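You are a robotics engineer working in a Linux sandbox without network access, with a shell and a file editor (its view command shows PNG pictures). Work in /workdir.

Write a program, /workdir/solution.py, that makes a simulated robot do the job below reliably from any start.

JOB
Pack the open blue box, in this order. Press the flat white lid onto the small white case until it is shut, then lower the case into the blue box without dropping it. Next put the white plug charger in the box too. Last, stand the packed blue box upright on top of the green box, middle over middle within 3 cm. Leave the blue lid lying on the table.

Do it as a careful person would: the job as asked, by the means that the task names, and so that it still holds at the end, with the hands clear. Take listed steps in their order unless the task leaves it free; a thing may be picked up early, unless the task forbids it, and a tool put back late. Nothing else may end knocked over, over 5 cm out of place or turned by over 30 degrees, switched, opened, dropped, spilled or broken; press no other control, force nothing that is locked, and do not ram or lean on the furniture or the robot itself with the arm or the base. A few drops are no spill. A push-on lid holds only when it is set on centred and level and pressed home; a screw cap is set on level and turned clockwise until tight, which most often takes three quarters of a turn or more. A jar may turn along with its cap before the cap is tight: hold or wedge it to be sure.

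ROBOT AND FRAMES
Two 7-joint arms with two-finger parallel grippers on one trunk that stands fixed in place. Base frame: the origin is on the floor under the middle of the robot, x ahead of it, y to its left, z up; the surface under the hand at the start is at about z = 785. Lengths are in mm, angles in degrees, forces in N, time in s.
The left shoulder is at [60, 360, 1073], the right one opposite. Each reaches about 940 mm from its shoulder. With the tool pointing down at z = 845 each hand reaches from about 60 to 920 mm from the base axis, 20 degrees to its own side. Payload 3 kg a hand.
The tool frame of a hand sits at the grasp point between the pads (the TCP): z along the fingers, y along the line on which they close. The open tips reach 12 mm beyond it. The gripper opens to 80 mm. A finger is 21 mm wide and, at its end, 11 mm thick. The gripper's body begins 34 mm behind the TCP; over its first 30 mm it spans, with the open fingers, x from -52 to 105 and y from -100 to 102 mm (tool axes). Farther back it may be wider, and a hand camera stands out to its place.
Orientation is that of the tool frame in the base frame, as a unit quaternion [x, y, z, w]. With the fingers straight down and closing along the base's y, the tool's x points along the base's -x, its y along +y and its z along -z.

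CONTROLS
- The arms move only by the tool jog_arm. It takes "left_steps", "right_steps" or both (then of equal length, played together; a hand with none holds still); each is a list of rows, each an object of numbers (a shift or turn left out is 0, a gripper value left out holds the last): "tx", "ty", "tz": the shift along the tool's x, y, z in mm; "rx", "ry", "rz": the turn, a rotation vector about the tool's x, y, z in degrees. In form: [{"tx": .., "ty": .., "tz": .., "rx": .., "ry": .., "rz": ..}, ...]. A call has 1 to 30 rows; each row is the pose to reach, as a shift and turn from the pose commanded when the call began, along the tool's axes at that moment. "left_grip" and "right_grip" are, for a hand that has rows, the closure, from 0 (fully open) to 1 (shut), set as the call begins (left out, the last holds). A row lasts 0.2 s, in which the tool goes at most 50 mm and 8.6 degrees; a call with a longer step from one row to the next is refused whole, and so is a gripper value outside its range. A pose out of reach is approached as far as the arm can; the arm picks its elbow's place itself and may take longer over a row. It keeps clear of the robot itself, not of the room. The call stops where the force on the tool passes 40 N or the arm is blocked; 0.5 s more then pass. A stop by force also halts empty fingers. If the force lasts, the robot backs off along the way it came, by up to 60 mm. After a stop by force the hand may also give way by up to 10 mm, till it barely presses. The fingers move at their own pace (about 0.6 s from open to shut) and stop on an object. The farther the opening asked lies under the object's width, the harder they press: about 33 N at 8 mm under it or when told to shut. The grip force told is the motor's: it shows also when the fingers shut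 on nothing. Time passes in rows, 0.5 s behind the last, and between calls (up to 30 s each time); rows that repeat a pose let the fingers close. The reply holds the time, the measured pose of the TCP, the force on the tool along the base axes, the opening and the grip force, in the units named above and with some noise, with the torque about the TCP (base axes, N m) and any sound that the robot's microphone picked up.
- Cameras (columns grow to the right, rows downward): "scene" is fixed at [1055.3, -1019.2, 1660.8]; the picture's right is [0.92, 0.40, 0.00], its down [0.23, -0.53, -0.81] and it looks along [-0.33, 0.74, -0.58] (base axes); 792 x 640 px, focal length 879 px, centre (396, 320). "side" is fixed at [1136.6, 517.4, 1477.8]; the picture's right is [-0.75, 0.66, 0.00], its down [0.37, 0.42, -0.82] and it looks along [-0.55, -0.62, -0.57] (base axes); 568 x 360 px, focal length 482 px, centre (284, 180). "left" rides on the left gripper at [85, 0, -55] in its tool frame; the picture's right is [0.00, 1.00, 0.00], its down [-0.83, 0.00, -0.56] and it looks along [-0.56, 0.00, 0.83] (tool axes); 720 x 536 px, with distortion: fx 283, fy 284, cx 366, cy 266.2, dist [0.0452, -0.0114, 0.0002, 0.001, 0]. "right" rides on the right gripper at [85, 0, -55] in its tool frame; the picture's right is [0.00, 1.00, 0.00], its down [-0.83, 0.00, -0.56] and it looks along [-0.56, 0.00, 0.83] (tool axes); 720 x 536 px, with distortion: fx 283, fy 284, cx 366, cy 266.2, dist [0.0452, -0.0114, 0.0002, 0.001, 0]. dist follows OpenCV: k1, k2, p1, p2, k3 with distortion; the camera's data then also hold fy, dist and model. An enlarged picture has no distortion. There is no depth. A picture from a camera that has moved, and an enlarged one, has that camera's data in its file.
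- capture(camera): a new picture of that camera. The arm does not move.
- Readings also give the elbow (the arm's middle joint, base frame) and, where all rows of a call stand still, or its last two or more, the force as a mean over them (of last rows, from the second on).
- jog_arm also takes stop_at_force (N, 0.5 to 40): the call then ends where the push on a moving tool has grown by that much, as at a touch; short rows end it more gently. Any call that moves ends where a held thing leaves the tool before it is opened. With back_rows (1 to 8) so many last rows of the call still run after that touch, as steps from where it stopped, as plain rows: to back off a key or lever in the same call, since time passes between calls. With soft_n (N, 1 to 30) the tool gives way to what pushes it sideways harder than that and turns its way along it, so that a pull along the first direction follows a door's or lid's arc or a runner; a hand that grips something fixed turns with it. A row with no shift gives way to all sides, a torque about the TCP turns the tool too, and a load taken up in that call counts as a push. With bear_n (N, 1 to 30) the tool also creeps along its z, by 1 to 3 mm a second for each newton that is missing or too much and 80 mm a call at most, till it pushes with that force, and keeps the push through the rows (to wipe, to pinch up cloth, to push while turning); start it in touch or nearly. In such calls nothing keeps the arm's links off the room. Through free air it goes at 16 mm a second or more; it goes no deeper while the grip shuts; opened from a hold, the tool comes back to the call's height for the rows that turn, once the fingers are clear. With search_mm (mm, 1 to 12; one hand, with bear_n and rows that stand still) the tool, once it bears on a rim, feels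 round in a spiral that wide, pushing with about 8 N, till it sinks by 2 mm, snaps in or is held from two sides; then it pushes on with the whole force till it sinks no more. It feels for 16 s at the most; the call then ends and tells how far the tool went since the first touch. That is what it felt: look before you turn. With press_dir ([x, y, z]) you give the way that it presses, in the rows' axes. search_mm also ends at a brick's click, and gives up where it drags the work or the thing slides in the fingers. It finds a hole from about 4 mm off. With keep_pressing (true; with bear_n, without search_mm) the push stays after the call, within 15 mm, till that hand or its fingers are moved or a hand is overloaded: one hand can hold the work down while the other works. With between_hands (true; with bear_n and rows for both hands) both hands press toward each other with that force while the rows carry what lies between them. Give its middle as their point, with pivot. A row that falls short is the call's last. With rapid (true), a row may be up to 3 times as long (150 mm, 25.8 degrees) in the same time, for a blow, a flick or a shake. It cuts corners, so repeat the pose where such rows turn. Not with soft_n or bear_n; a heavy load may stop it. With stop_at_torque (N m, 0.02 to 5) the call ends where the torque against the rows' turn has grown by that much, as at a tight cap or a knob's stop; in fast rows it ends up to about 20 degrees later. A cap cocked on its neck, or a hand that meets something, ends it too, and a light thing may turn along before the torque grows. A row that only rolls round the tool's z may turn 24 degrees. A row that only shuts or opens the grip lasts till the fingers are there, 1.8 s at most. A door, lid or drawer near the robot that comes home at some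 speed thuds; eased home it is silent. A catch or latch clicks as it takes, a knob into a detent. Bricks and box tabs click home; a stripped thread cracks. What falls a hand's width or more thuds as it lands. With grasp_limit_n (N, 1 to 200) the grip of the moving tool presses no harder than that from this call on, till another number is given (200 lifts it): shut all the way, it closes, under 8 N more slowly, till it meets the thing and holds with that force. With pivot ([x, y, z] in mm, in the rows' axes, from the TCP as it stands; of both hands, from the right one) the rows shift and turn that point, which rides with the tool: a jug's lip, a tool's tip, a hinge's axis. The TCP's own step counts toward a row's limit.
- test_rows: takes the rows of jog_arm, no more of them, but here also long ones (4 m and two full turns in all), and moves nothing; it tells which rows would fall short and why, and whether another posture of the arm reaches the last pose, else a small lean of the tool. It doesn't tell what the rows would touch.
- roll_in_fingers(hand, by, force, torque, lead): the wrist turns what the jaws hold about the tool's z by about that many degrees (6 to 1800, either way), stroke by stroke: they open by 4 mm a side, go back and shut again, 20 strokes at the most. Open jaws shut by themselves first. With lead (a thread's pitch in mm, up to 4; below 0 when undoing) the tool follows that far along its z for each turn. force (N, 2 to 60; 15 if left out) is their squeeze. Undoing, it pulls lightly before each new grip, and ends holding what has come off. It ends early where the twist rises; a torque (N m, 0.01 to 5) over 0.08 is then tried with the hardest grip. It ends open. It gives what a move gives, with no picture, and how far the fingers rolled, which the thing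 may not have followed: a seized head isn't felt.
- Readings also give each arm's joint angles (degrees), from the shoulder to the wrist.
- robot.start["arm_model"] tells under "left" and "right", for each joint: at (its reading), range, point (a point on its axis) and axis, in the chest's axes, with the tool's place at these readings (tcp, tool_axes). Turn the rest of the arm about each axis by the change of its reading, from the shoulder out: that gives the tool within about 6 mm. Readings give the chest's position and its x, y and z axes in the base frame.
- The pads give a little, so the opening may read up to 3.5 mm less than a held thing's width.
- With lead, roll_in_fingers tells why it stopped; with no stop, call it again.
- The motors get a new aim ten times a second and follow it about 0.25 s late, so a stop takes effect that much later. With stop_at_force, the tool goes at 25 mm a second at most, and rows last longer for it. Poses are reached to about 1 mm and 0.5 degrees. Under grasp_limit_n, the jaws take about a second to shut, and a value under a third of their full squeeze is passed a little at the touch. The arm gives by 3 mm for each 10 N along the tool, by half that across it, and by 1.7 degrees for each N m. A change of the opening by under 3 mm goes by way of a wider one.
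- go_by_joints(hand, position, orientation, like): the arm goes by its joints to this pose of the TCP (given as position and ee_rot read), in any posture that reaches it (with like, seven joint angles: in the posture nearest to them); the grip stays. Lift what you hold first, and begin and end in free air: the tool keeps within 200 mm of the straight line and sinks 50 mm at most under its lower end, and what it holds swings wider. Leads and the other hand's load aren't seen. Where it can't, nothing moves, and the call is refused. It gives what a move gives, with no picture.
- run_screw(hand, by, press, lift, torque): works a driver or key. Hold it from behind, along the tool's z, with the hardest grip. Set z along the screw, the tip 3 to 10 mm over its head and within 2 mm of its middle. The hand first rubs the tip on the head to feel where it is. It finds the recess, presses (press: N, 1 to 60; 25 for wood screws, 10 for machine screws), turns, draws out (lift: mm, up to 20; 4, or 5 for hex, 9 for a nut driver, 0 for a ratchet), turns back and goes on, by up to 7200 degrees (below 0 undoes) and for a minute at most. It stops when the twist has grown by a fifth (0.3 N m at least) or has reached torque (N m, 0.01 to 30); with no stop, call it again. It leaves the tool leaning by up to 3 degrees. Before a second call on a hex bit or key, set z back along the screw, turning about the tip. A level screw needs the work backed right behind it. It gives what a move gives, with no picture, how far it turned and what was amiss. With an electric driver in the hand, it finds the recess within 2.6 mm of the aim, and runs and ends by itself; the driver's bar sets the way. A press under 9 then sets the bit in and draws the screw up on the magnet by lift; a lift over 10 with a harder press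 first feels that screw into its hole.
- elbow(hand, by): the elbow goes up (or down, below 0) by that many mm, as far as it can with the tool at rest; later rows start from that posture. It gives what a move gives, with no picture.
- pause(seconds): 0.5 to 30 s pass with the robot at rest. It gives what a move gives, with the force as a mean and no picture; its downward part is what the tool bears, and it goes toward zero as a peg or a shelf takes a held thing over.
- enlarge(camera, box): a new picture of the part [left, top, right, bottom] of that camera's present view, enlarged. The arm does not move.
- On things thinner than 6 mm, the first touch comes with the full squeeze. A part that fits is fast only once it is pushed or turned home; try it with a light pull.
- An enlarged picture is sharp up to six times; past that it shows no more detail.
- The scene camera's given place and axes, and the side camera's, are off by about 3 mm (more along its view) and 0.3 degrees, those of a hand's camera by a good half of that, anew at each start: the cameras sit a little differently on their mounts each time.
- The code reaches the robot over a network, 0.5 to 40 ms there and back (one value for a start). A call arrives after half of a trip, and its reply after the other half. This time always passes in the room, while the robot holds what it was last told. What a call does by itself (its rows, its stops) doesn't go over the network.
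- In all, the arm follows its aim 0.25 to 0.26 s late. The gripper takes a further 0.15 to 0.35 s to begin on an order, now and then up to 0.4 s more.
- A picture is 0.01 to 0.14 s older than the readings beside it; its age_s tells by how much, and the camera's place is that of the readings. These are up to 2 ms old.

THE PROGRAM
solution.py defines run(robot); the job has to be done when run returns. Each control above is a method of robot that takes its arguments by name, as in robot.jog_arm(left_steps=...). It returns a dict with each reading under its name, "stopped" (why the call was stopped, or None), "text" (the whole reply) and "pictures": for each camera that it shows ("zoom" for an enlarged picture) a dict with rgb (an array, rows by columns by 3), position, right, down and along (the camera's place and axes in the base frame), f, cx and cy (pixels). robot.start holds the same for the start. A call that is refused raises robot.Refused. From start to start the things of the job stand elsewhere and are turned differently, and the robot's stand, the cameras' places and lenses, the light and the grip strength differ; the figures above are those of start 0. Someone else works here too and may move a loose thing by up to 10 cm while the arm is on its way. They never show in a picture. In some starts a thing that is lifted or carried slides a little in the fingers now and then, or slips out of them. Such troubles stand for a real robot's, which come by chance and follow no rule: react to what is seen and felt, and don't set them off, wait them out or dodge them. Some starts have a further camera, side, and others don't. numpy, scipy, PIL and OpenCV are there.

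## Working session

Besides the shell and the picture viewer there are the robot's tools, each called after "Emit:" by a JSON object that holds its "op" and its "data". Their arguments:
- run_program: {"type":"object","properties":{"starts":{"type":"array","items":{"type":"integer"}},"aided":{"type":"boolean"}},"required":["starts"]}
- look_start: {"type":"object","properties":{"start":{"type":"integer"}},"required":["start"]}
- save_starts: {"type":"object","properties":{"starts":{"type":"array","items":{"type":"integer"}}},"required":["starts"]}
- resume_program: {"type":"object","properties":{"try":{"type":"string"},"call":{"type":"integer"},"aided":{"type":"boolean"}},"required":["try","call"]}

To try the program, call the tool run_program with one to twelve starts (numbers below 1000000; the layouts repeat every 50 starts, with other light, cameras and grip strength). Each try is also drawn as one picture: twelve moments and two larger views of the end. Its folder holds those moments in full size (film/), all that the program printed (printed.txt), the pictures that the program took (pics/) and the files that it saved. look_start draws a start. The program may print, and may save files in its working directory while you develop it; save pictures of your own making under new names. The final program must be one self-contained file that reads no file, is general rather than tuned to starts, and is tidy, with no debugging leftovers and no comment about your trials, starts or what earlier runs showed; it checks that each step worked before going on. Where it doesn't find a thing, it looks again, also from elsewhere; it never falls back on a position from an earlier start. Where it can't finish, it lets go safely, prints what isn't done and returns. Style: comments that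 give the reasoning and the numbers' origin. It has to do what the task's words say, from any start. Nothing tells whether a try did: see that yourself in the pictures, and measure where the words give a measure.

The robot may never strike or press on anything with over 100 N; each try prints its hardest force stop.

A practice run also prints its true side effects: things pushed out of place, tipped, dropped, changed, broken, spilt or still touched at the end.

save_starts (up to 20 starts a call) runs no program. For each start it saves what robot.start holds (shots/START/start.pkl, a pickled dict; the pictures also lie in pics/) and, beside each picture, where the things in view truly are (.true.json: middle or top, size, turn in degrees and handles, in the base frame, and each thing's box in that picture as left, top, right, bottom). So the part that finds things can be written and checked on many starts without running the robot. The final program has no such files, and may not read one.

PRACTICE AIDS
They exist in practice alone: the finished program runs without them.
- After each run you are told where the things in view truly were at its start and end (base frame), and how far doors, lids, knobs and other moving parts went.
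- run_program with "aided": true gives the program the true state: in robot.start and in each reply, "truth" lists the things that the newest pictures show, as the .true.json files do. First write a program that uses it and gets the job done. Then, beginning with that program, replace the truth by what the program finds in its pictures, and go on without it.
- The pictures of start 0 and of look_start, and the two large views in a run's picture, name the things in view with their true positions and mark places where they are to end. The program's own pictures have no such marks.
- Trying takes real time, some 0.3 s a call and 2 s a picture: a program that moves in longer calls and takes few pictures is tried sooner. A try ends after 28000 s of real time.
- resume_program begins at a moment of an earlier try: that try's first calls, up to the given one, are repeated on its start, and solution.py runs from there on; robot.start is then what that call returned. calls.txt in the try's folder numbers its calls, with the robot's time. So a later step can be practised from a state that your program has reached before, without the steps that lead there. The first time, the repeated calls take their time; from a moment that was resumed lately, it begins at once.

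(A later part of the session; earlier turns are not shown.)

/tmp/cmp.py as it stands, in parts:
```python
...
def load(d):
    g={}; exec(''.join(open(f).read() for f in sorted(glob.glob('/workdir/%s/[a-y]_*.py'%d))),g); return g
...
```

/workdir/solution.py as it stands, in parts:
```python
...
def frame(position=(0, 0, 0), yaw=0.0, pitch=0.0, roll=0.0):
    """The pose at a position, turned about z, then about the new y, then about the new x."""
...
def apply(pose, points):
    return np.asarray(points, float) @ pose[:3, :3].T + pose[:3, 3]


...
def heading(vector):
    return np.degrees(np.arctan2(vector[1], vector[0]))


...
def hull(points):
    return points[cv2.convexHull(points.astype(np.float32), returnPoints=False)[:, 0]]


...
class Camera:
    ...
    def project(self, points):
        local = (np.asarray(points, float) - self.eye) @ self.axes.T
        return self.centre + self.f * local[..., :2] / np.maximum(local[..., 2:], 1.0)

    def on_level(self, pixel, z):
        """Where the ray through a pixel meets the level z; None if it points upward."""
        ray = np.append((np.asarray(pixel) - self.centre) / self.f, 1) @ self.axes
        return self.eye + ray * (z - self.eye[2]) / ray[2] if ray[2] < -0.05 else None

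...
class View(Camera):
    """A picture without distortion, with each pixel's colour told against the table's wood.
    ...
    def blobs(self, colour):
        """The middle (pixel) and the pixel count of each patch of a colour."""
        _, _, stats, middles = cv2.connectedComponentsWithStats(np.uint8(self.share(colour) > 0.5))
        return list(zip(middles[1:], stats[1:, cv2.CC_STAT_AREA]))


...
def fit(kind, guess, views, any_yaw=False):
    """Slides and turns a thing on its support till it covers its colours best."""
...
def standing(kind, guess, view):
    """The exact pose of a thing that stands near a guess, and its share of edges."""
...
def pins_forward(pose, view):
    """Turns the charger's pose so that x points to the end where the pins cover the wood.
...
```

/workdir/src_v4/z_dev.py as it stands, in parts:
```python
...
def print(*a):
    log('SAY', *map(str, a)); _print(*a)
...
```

View /workdir/m66625.png

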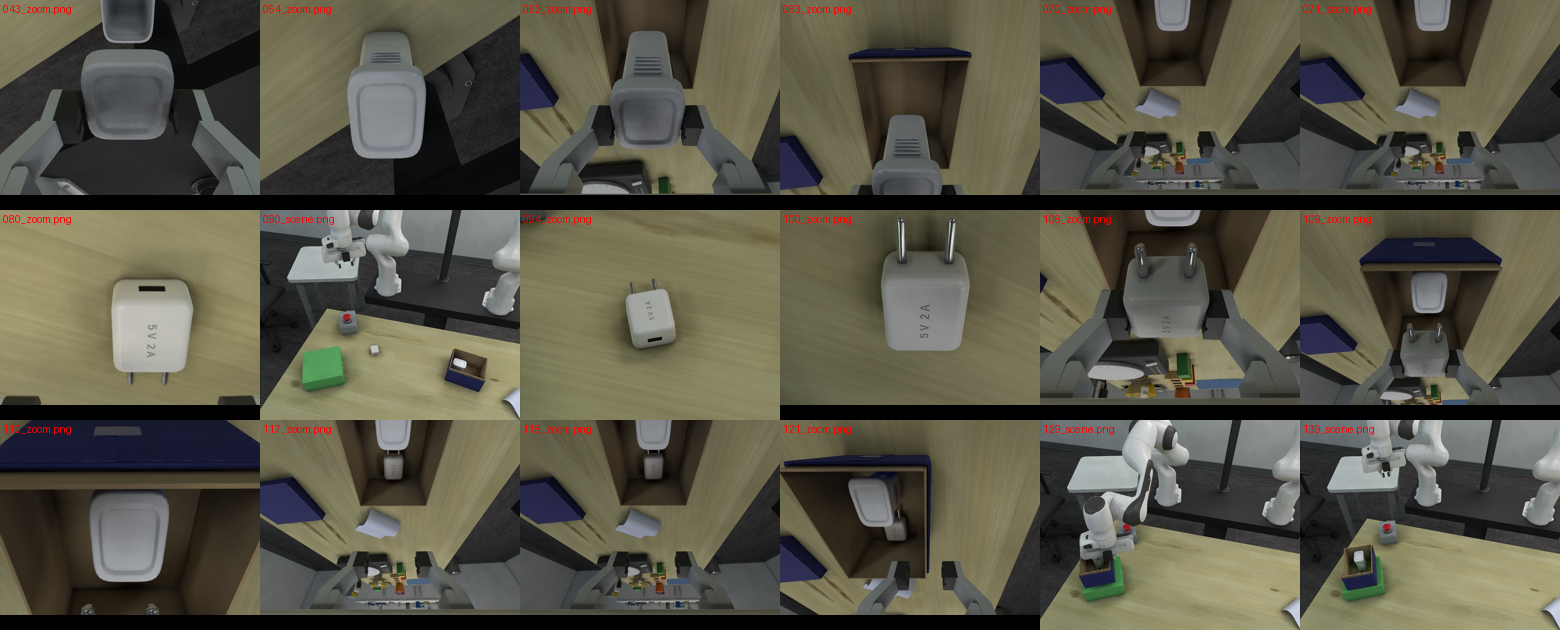

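```bash
cd /workdir && cat > t_66625.py <<'E'
import json,numpy as np
from PIL import Image, ImageDraw
import solution as S
d='runs/039_start66625/pics/'
def pic(n):
    j=json.load(open(d+n+'.json')); j['rgb']=np.array(Image.open(d+n+'.png').convert('RGB')); return j
wood={c:S.View(pic('000_'+c)).wood for c in ('left','right','scene','side')}
for n in ('080_zoom','094_zoom','100_zoom'):
    v=S.View(pic(n),wood['right'])
    px=max(v.blobs('white'),key=lambda b:b[1])[0]
    p=v.on_level(px,800)
    g=S.fit('charger',S.frame((p[0],p[1],785)),[v],any_yaw=True)
    pose,e=S.standing('charger',g,v); pose=S.pins_forward(pose,v)
    print(n,pose[:3,3].round(1),round(S.heading(pose[:,0]),1),round(e,2),'eye',v.eye)
out=Image.new('RGB',(4*390,2*300))
for k,n in enumerate(('021','028','035','042','022','029','036','043')):
    j=pic(n+'_zoom'); v=S.View(j,wood['right'])
    im=Image.fromarray(j['rgb'])
    if k<4:
        pose,e=S.standing('case',S.frame((400,-167,785),-36),v)
        print(n,pose[:3,3].round(2),round(S.heading(pose[:,0]),1),round(e,2),'eye',v.eye)
        h=S.hull(v.project(S.apply(pose,S.CASE))); ImageDraw.Draw(im).polygon([tuple(q) for q in h],outline=(255,0,0))
    im.thumbnail((390,300)); out.paste(im,((k%4)*390,(k//4)*300))
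out.save('m66625b.png')
E
python t_66625.py; for r in 036 037 038 039; do for d in runs/${r}_*; do python - "$d" <<'E'
import sys
c=[l.split() for l in open(sys.argv[1]+'/calls.txt')]
s=''.join({'enlarge':'E','jog_arm':'j','capture':'C','go_by_joints':'g'}[x[3]] for x in c)
import re
print(sys.argv[1][5:], 1+len(re.findall(r'(?<=EE)jjjj(?=EE)',s[:len(s)*2//3])), end=' | ')
E
done; done
```

```text
080_zoom [ 604.3 -199.4  786.4] -160.0 1.0 eye [ 687.6 -159.8  918.4]
094_zoom [ 618.3 -279.2  785. ] -153.1 1.0 eye [1241.8  -39.1 1709.6]
100_zoom [ 611.4 -279.7  785.7] -153.2 0.94 eye [ 536.8 -321.   905.8]
021 [ 398.38 -164.3   784.75] -36.3 0.97 eye [ 456.  -212.1  976.1]
028 [ 398.65 -164.32  784.  ] -36.4 0.97 eye [ 454.4 -206.1  975.6]
035 [ 398.19 -164.1   784.58] -36.4 0.98 eye [ 454.5 -206.1  978.1]
042 [ 398.1  -163.94  783.86] -36.4 0.98 eye [ 454.4 -206.3  977.4]
036_start13124 1 | 036_start250026 2 | 036_start31003 1 | 036_start400039 1 | 036_start4415 1 | 036_start52016 1 | 036_start6678 2 | 036_start70734 2 | 036_start710 1 | 036_start867 1 | 036_start90212 1 | 036_start9986 1 | 037_start40 1 | 037_start41 1 | 037_start42 1 | 037_start43 1 | 037_start44 1 | 037_start45 1 | 037_start46 2 | 037_start47 1 | 037_start48 2 | 037_start49 1 | 038_start120506 1 | 038_start17351 2 | 038_start2659 1 | 038_start333311 1 | 038_start3954 1 | 038_start45857 1 | 038_start620402 1 | 038_start77755 1 | 038_start81200 1 | 038_start909008 1 | 039_start1472 1 | 039_start204818 2 | 039_start38871 1 | 039_start5563 1 | 039_start615020 1 | 039_start66625 4 | 039_start71014 1 | 039_start850123 1 | 039_start9369 1 | 
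```

View /workdir/m66625b.png

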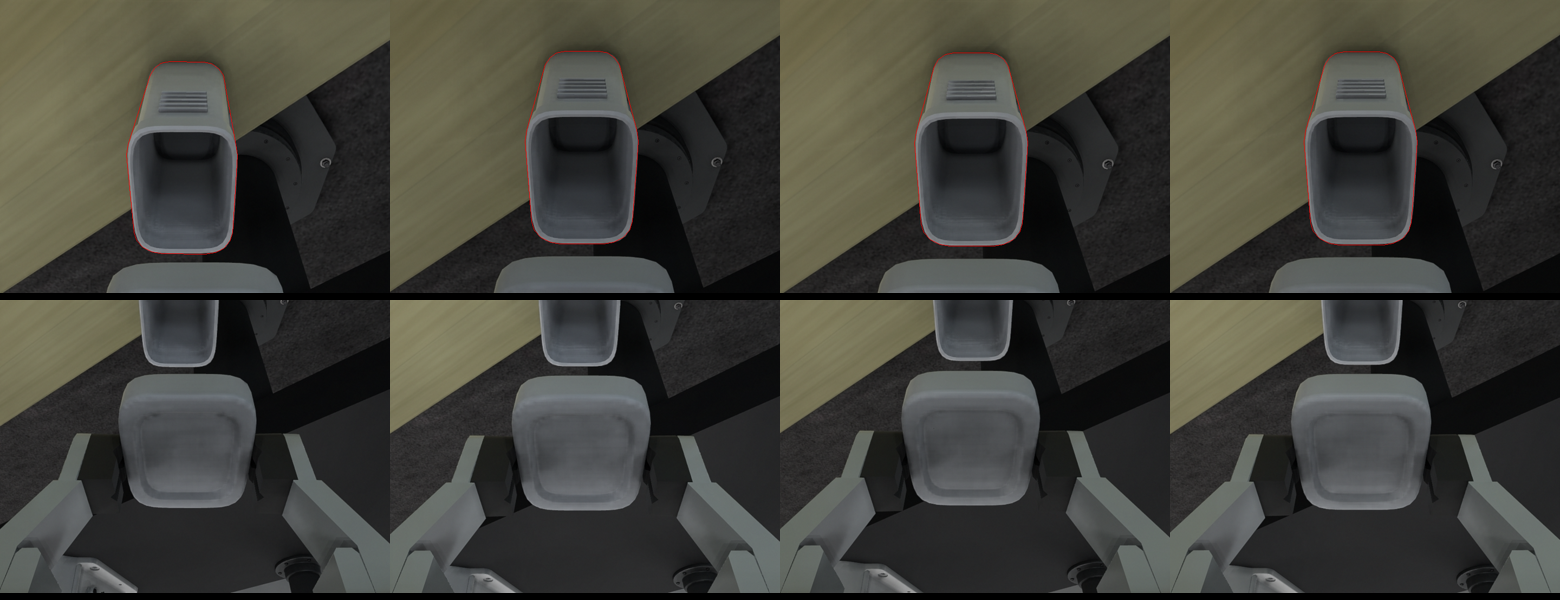

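Emit:
{"op": "run_program", "data": {"starts": [14127,502979,7780,281031,96432,3383,740035,58887,429138,11194]}}

```text
start 14127: the program ran to its end; ended at 171 s after 99 calls; force stops 0; side effects: none; picture: runs/040_start14127/film.png
truly, at the start (base frame, mm): small case middle [747.0, -123.0, 820.0], turned 22.0 degrees; box middle [740.0, -340.0, 833.0], turned -153.0 degrees; plug charger middle [695.0, -19.0, 797.0], turned -74.0 degrees; box middle [568.0, 148.0, 824.0], turned -138.0 degrees; stop button middle [794.0, 308.0, 884.0], slid to 0.0 (shut 0.0, open 6.0); curled paper middle [580.0, -539.0, 803.0]; box lid middle [360.0, -400.0, 798.0], turned 90.0 degrees; stop button box middle [827.0, 322.0, 827.0], turned 24.0 degrees
truly, at the end (base frame, mm): small case middle [545.0, 174.0, 903.0], turned 133.0 degrees; box middle [569.0, 149.0, 912.0], turned -137.0 degrees; plug charger middle [589.0, 129.0, 880.0], turned -47.0 degrees; box middle [568.0, 148.0, 824.0], turned -137.0 degrees; box lid middle [360.0, -400.0, 798.0], turned 90.0 degrees; curled paper middle [580.0, -539.0, 803.0]; small case lid middle [545.0, 174.0, 938.0], turned 133.0 degrees
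truly, parts that move: stop button slides from 0 (shut) to 6 (open) mm: 0 at the start, 0 to 0 on the way, 0 at the end; right table drawer slides from 0 (shut) to 340 (open) mm: 0 at the start, 0 to 0 on the way, 0 at the end; middle table drawer slides from 0 (shut) to 340 (open) mm: 0 at the start, 0 to 0 on the way, 0 at the end
Done.

start 502979: the program ran to its end; ended at 167 s after 97 calls; force stops 0; side effects: none; picture: runs/040_start502979/film.png
truly, at the start (base frame, mm): small case middle [844.0, -256.0, 820.0], turned -110.0 degrees; box middle [726.0, -341.0, 833.0], turned -164.0 degrees; plug charger middle [726.0, -56.0, 797.0], turned 168.0 degrees; box middle [524.0, 128.0, 824.0], turned -156.0 degrees; box lid middle [370.0, -514.0, 798.0], turned 90.0 degrees; curled paper middle [630.0, -539.0, 803.0]
truly, at the end (base frame, mm): small case middle [511.0, 161.0, 903.0], turned -66.0 degrees; box middle [526.0, 128.0, 912.0], turned -156.0 degrees; plug charger middle [536.0, 101.0, 880.0], turned 114.0 degrees; box middle [524.0, 128.0, 824.0], turned -156.0 degrees; box lid middle [370.0, -514.0, 798.0], turned 90.0 degrees; small case lid middle [511.0, 161.0, 938.0], turned 114.0 degrees; curled paper middle [630.0, -539.0, 803.0]
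truly, parts that move: stop button slides from 0 (shut) to 6 (open) mm: 0 at the start, 0 to 0 on the way, 0 at the end; middle table drawer slides from 0 (shut) to 340 (open) mm: 0 at the start, 0 to 0 on the way, 0 at the end
Done.

start 7780: the program ran to its end; ended at 160 s after 97 calls; force stops 0; side effects: none; picture: runs/040_start7780/film.png
truly, at the start (base frame, mm): small case middle [772.0, -326.0, 820.0], turned -34.0 degrees; box middle [537.0, -353.0, 833.0], turned -55.0 degrees; plug charger middle [788.0, -230.0, 797.0], turned 7.0 degrees; box middle [426.0, 139.0, 824.0], turned 74.0 degrees; box lid middle [320.0, -543.0, 798.0], turned 90.0 degrees; curled paper middle [580.0, -539.0, 803.0]
truly, at the end (base frame, mm): small case middle [415.0, 109.0, 903.0], turned 74.0 degrees; box middle [425.0, 142.0, 912.0], turned -16.0 degrees; plug charger middle [435.0, 170.0, 880.0], turned 74.0 degrees; box middle [426.0, 139.0, 824.0], turned 74.0 degrees; box lid middle [320.0, -543.0, 798.0], turned 90.0 degrees; curled paper middle [580.0, -539.0, 803.0]; small case lid middle [415.0, 109.0, 938.0], turned -106.0 degrees
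truly, parts that move: stop button slides from 0 (shut) to 6 (open) mm: 0 at the start, 0 to 0 on the way, 0 at the end; middle table drawer slides from 0 (shut) to 340 (open) mm: 0 at the start, 0 to 0 on the way, 0 at the end; turntable switch turns from -9 (shut) to 9 (open) degrees: -9 at the start, -9 to -9 on the way, -9 at the end
Done.

start 281031: the program ran to its end; ended at 156 s after 97 calls; force stops 0; side effects: none; picture: runs/040_start281031/film.png
truly, at the start (base frame, mm): small case middle [841.0, -110.0, 820.0], turned -104.0 degrees; box middle [595.0, -182.0, 833.0], turned 33.0 degrees; plug charger middle [750.0, -100.0, 797.0], turned 3.0 degrees; box middle [351.0, -13.0, 824.0], turned -95.0 degrees; curled paper middle [580.0, -439.0, 803.0]; small case lid middle [820.0, 96.0, 790.0], turned 90.0 degrees
truly, at the end (base frame, mm): small case middle [316.0, -9.0, 903.0], turned -5.0 degrees; box middle [351.0, -12.0, 912.0], turned 85.0 degrees; plug charger middle [378.0, -16.0, 880.0], turned -5.0 degrees; box middle [351.0, -13.0, 824.0], turned -95.0 degrees; box lid middle [320.0, -454.0, 798.0], turned 90.0 degrees; curled paper middle [580.0, -439.0, 803.0]; turntable switch middle [546.0, -715.0, 835.0], turned to -9.0 degrees (shut -9.0, open 9.0); turntable platter middle [410.0, -780.0, 837.0], turned to -0.0 degrees (shut 0.0, open 360.0); scan turntable middle [435.0, -780.0, 809.0], turned 90.0 degrees
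truly, parts that move: middle table drawer slides from 0 (shut) to 340 (open) mm: 0 at the start, 0 to 0 on the way, 0 at the end; stop button slides from 0 (shut) to 6 (open) mm: 0 at the start, 0 to 0 on the way, 0 at the end; turntable switch turns from -9 (shut) to 9 (open) degrees: -9 at the start, -9 to -9 on the way, -9 at the end; turntable platter turns from 0 (shut) to 360 (open) degrees: -0 at the start, -0 to -0 on the way, -0 at the end
Done.

start 96432: the program ran to its end; ended at 138 s after 82 calls; force stops 0; side effects: none; picture: runs/040_start96432/film.png
truly, at the start (base frame, mm): small case middle [600.0, -42.0, 820.0], turned -58.0 degrees; box middle [782.0, -149.0, 833.0], turned 107.0 degrees; plug charger middle [849.0, -366.0, 797.0], turned -65.0 degrees; box middle [521.0, 123.0, 824.0], turned -65.0 degrees; curled paper middle [580.0, -489.0, 803.0]
truly, at the end (base frame, mm): small case middle [489.0, 110.0, 903.0], turned -154.0 degrees; box middle [522.0, 124.0, 912.0], turned 116.0 degrees; plug charger middle [550.0, 138.0, 880.0], turned 26.0 degrees; box middle [521.0, 123.0, 824.0], turned -65.0 degrees; box lid middle [320.0, -510.0, 798.0], turned 90.0 degrees; curled paper middle [580.0, -489.0, 803.0]; small case lid middle [489.0, 110.0, 938.0], turned 25.0 degrees; turntable switch middle [546.0, -765.0, 835.0], turned to -9.0 degrees (shut -9.0, open 9.0)
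truly, parts that move: turntable switch turns from -9 (shut) to 9 (open) degrees: -9 at the start, -9 to -9 on the way, -9 at the end; right table drawer slides from 0 (shut) to 340 (open) mm: 0 at the start, 0 to 0 on the way, 0 at the end; stop button slides from 0 (shut) to 6 (open) mm: 0 at the start, 0 to 0 on the way, 0 at the end; middle table drawer slides from 0 (shut) to 340 (open) mm: 0 at the start, 0 to 0 on the way, 0 at the end
Done.

start 3383: the program ran to its end; ended at 142 s after 82 calls; force stops 0; side effects: none; picture: runs/040_start3383/film.png
truly, at the start (base frame, mm): small case middle [681.0, 259.0, 820.0], turned 155.0 degrees; box middle [598.0, -238.0, 833.0], turned 152.0 degrees; plug charger middle [795.0, -148.0, 797.0], turned 158.0 degrees; box middle [496.0, 260.0, 824.0], turned 69.0 degrees; stop button middle [794.0, 358.0, 884.0], slid to 0.0 (shut 0.0, open 6.0); box lid middle [320.0, -309.0, 798.0], turned 90.0 degrees; stop button box middle [827.0, 373.0, 827.0], turned 24.0 degrees; curled paper middle [580.0, -489.0, 803.0]; small case lid middle [820.0, 241.0, 790.0], turned 90.0 degrees
truly, at the end (base frame, mm): small case middle [462.0, 276.0, 903.0], turned 159.0 degrees; box middle [495.0, 264.0, 912.0], turned -111.0 degrees; plug charger middle [522.0, 252.0, 880.0], turned 159.0 degrees; box middle [496.0, 260.0, 824.0], turned 69.0 degrees; small case lid middle [462.0, 276.0, 938.0], turned -21.0 degrees; box lid middle [320.0, -309.0, 798.0], turned 90.0 degrees; curled paper middle [580.0, -489.0, 803.0]; turntable switch middle [546.0, -765.0, 835.0], turned to -9.0 degrees (shut -9.0, open 9.0)
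truly, parts that move: stop button slides from 0 (shut) to 6 (open) mm: 0 at the start, 0 to 0 on the way, 0 at the end; turntable switch turns from -9 (shut) to 9 (open) degrees: -9 at the start, -9 to -9 on the way, -9 at the end; right table drawer slides from 0 (shut) to 340 (open) mm: 0 at the start, 0 to 0 on the way, 0 at the end; middle table drawer slides from 0 (shut) to 340 (open) mm: 0 at the start, 0 to 0 on the way, 0 at the end
Done.

start 740035: the program ran to its end; ended at 183 s after 108 calls; force stops 0; side effects: none; picture: runs/040_start740035/film.png
truly, at the start (base frame, mm): small case middle [686.0, 32.0, 820.0], turned -172.0 degrees; box middle [796.0, -294.0, 833.0], turned -141.0 degrees; plug charger middle [832.0, 50.0, 797.0], turned -158.0 degrees; box middle [370.0, -30.0, 824.0], turned -116.0 degrees; curled paper middle [580.0, -489.0, 803.0]
truly, at the end (base frame, mm): small case middle [340.0, -15.0, 903.0], turned 155.0 degrees; box middle [371.0, -31.0, 912.0], turned -115.0 degrees; plug charger middle [402.0, -43.0, 880.0], turned 155.0 degrees; box middle [370.0, -30.0, 824.0], turned -116.0 degrees; box lid middle [320.0, -402.0, 798.0], turned 90.0 degrees; curled paper middle [580.0, -489.0, 803.0]; turntable switch middle [546.0, -765.0, 835.0], turned to -9.0 degrees (shut -9.0, open 9.0)
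truly, parts that move: turntable switch turns from -9 (shut) to 9 (open) degrees: -9 at the start, -9 to -9 on the way, -9 at the end; stop button slides from 0 (shut) to 6 (open) mm: 0 at the start, 0 to 0 on the way, 0 at the end; right table drawer slides from 0 (shut) to 340 (open) mm: 0 at the start, 0 to 0 on the way, 0 at the end; middle table drawer slides from 0 (shut) to 340 (open) mm: 0 at the start, 0 to 0 on the way, 0 at the end
Done.

start 58887: the program ran to its end; ended at 163 s after 95 calls; force stops 0; side effects: none; picture: runs/040_start58887/film.png
truly, at the start (base frame, mm): small case middle [879.0, 152.0, 820.0], turned 3.0 degrees; box middle [599.0, -270.0, 833.0], turned -127.0 degrees; plug charger middle [810.0, -136.0, 797.0], turned -39.0 degrees; box middle [473.0, 2.0, 824.0], turned 58.0 degrees; stop button middle [794.0, 358.0, 884.0], slid to 0.0 (shut 0.0, open 6.0); small case lid middle [820.0, 239.0, 790.0], turned 90.0 degrees; stop button box middle [827.0, 373.0, 827.0], turned 24.0 degrees; box lid middle [320.0, -311.0, 798.0], turned 90.0 degrees
truly, at the end (base frame, mm): small case middle [501.0, -15.0, 903.0], turned -33.0 degrees; box middle [472.0, 4.0, 912.0], turned -123.0 degrees; plug charger middle [445.0, 20.0, 880.0], turned -33.0 degrees; box middle [473.0, 2.0, 824.0], turned 58.0 degrees; box lid middle [320.0, -311.0, 798.0], turned 90.0 degrees; curled paper middle [580.0, -489.0, 803.0]; turntable switch middle [546.0, -765.0, 835.0], turned to -9.0 degrees (shut -9.0, open 9.0); turntable platter middle [410.0, -830.0, 837.0], turned to -0.0 degrees (shut 0.0, open 360.0)
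truly, parts that move: stop button slides from 0 (shut) to 6 (open) mm: 0 at the start, 0 to 0 on the way, 0 at the end; right table drawer slides from 0 (shut) to 340 (open) mm: 0 at the start, 0 to 0 on the way, 0 at the end; turntable switch turns from -9 (shut) to 9 (open) degrees: -9 at the start, -9 to -9 on the way, -9 at the end; turntable platter turns from 0 (shut) to 360 (open) degrees: -0 at the start, -0 to -0 on the way, -0 at the end
Done.

start 429138: the program ran to its end; ended at 149 s after 94 calls; force stops 0; side effects: none; picture: runs/040_start429138/film.png
truly, at the start (base frame, mm): small case middle [663.0, 55.0, 820.0], turned 47.0 degrees; box middle [682.0, -277.0, 833.0], turned 2.0 degrees; plug charger middle [730.0, -152.0, 797.0], turned 160.0 degrees; box middle [514.0, 107.0, 824.0], turned -12.0 degrees; curled paper middle [580.0, -489.0, 803.0]; stop button middle [794.0, 358.0, 884.0], slid to 0.0 (shut 0.0, open 6.0); box lid middle [320.0, -488.0, 798.0], turned 90.0 degrees; small case lid middle [820.0, 62.0, 790.0], turned 90.0 degrees; stop button box middle [827.0, 373.0, 827.0], turned 24.0 degrees
truly, at the end (base frame, mm): small case middle [478.0, 112.0, 903.0], turned 168.0 degrees; box middle [512.0, 106.0, 912.0], turned 78.0 degrees; plug charger middle [542.0, 100.0, 880.0], turned 168.0 degrees; box middle [514.0, 107.0, 824.0], turned -12.0 degrees; box lid middle [320.0, -488.0, 798.0], turned 90.0 degrees; curled paper middle [580.0, -489.0, 803.0]; small case lid middle [478.0, 112.0, 938.0], turned 168.0 degrees; turntable switch middle [546.0, -765.0, 835.0], turned to -9.0 degrees (shut -9.0, open 9.0)
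truly, parts that move: stop button slides from 0 (shut) to 6 (open) mm: 0 at the start, 0 to 0 on the way, 0 at the end; turntable switch turns from -9 (shut) to 9 (open) degrees: -9 at the start, -9 to -9 on the way, -9 at the end
Done.

start 11194: the program ran to its end; ended at 127 s after 79 calls; force stops 0; side effects: none; picture: runs/040_start11194/film.png
truly, at the start (base frame, mm): small case middle [455.0, -121.0, 820.0], turned -83.0 degrees; box middle [541.0, 137.0, 833.0], turned 121.0 degrees; plug charger middle [316.0, 211.0, 797.0], turned -102.0 degrees; box middle [672.0, -119.0, 824.0], turned -56.0 degrees; curled paper middle [570.0, 439.0, 803.0]; box lid middle [830.0, 408.0, 798.0], turned -90.0 degrees; stop button middle [356.0, -408.0, 884.0], slid to 0.0 (shut 0.0, open 6.0)
truly, at the end (base frame, mm): small case middle [644.0, -139.0, 903.0], turned -146.0 degrees; box middle [672.0, -119.0, 912.0], turned 124.0 degrees; plug charger middle [698.0, -103.0, 880.0], turned -147.0 degrees; box middle [672.0, -119.0, 824.0], turned -56.0 degrees; stop button middle [356.0, -408.0, 884.0], slid to 0.0 (shut 0.0, open 6.0); stop button box middle [323.0, -422.0, 827.0], turned -156.0 degrees; curled paper middle [570.0, 439.0, 803.0]; turntable switch middle [605.0, 715.0, 835.0], turned to -9.0 degrees (shut -9.0, open 9.0)
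truly, parts that move: stop button slides from 0 (shut) to 6 (open) mm: 0 at the start, 0 to 0 on the way, 0 at the end; turntable switch turns from -9 (shut) to 9 (open) degrees: -9 at the start, -9 to -9 on the way, -9 at the end
Done.
```

```bash
cd /workdir && python - <<'E'
import glob
from PIL import Image, ImageDraw
ds=sorted(d for r in ('036','038','039','040') for d in glob.glob(f'runs/{r}_*'))
W,H=200,150
out=Image.new('RGB',(7*W,6*H))
for k,d in enumerate(ds):
    a=Image.open(sorted(glob.glob(d+'/pics/*_zoom.png'))[-1]).convert('RGB'); a.thumbnail((W,H))
    out.paste(a,((k%7)*W,(k//7)*H)); ImageDraw.Draw(out).text(((k%7)*W+3,(k//7)*H+3),d.split('start')[1],fill=(255,0,0))
out.save('final_montage2.png'); print(len(ds))
E
for d in runs/03[6-9]_* runs/040_*; do cmp -s $d/solution.py solution.py || echo differs $d; done; grep -H Setback runs/03[6-9]_*/printed.txt runs/040_*/printed.txt; grep -L "^Done" runs/03[6-9]_*/printed.txt runs/040_*/printed.txt; grep -nE "open\(|pickle|truth|imwrite|np\.save|import os" solution.py
```

```text
41
runs/036_start31003/printed.txt:Setback: the charger is not where it was
runs/038_start909008/printed.txt:Setback: the charger is not where it was
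runs/039_start66625/printed.txt:Setback: the fingers missed the charger
```

View /workdir/final_montage2.png

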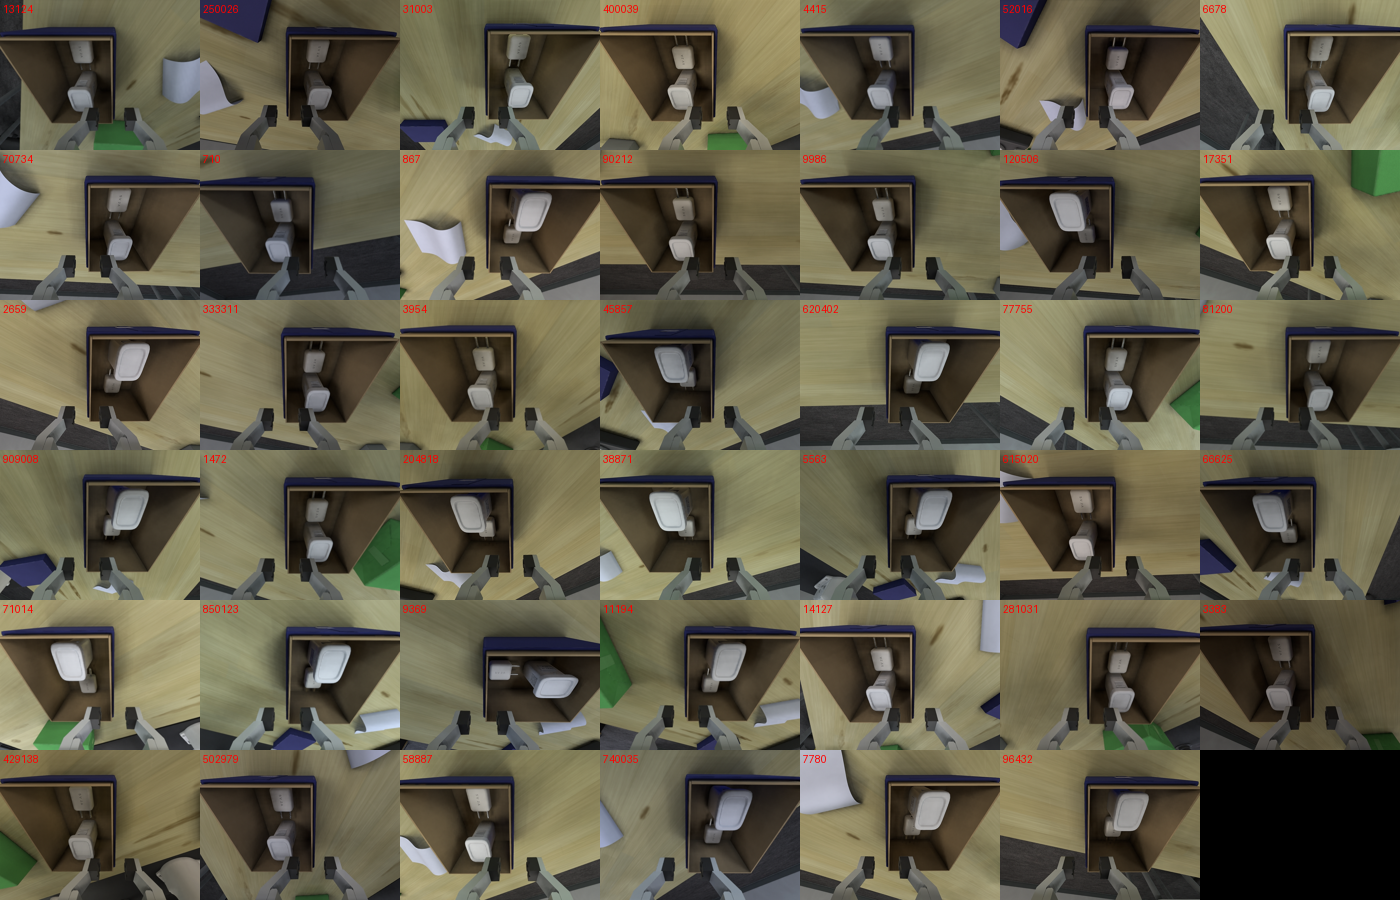

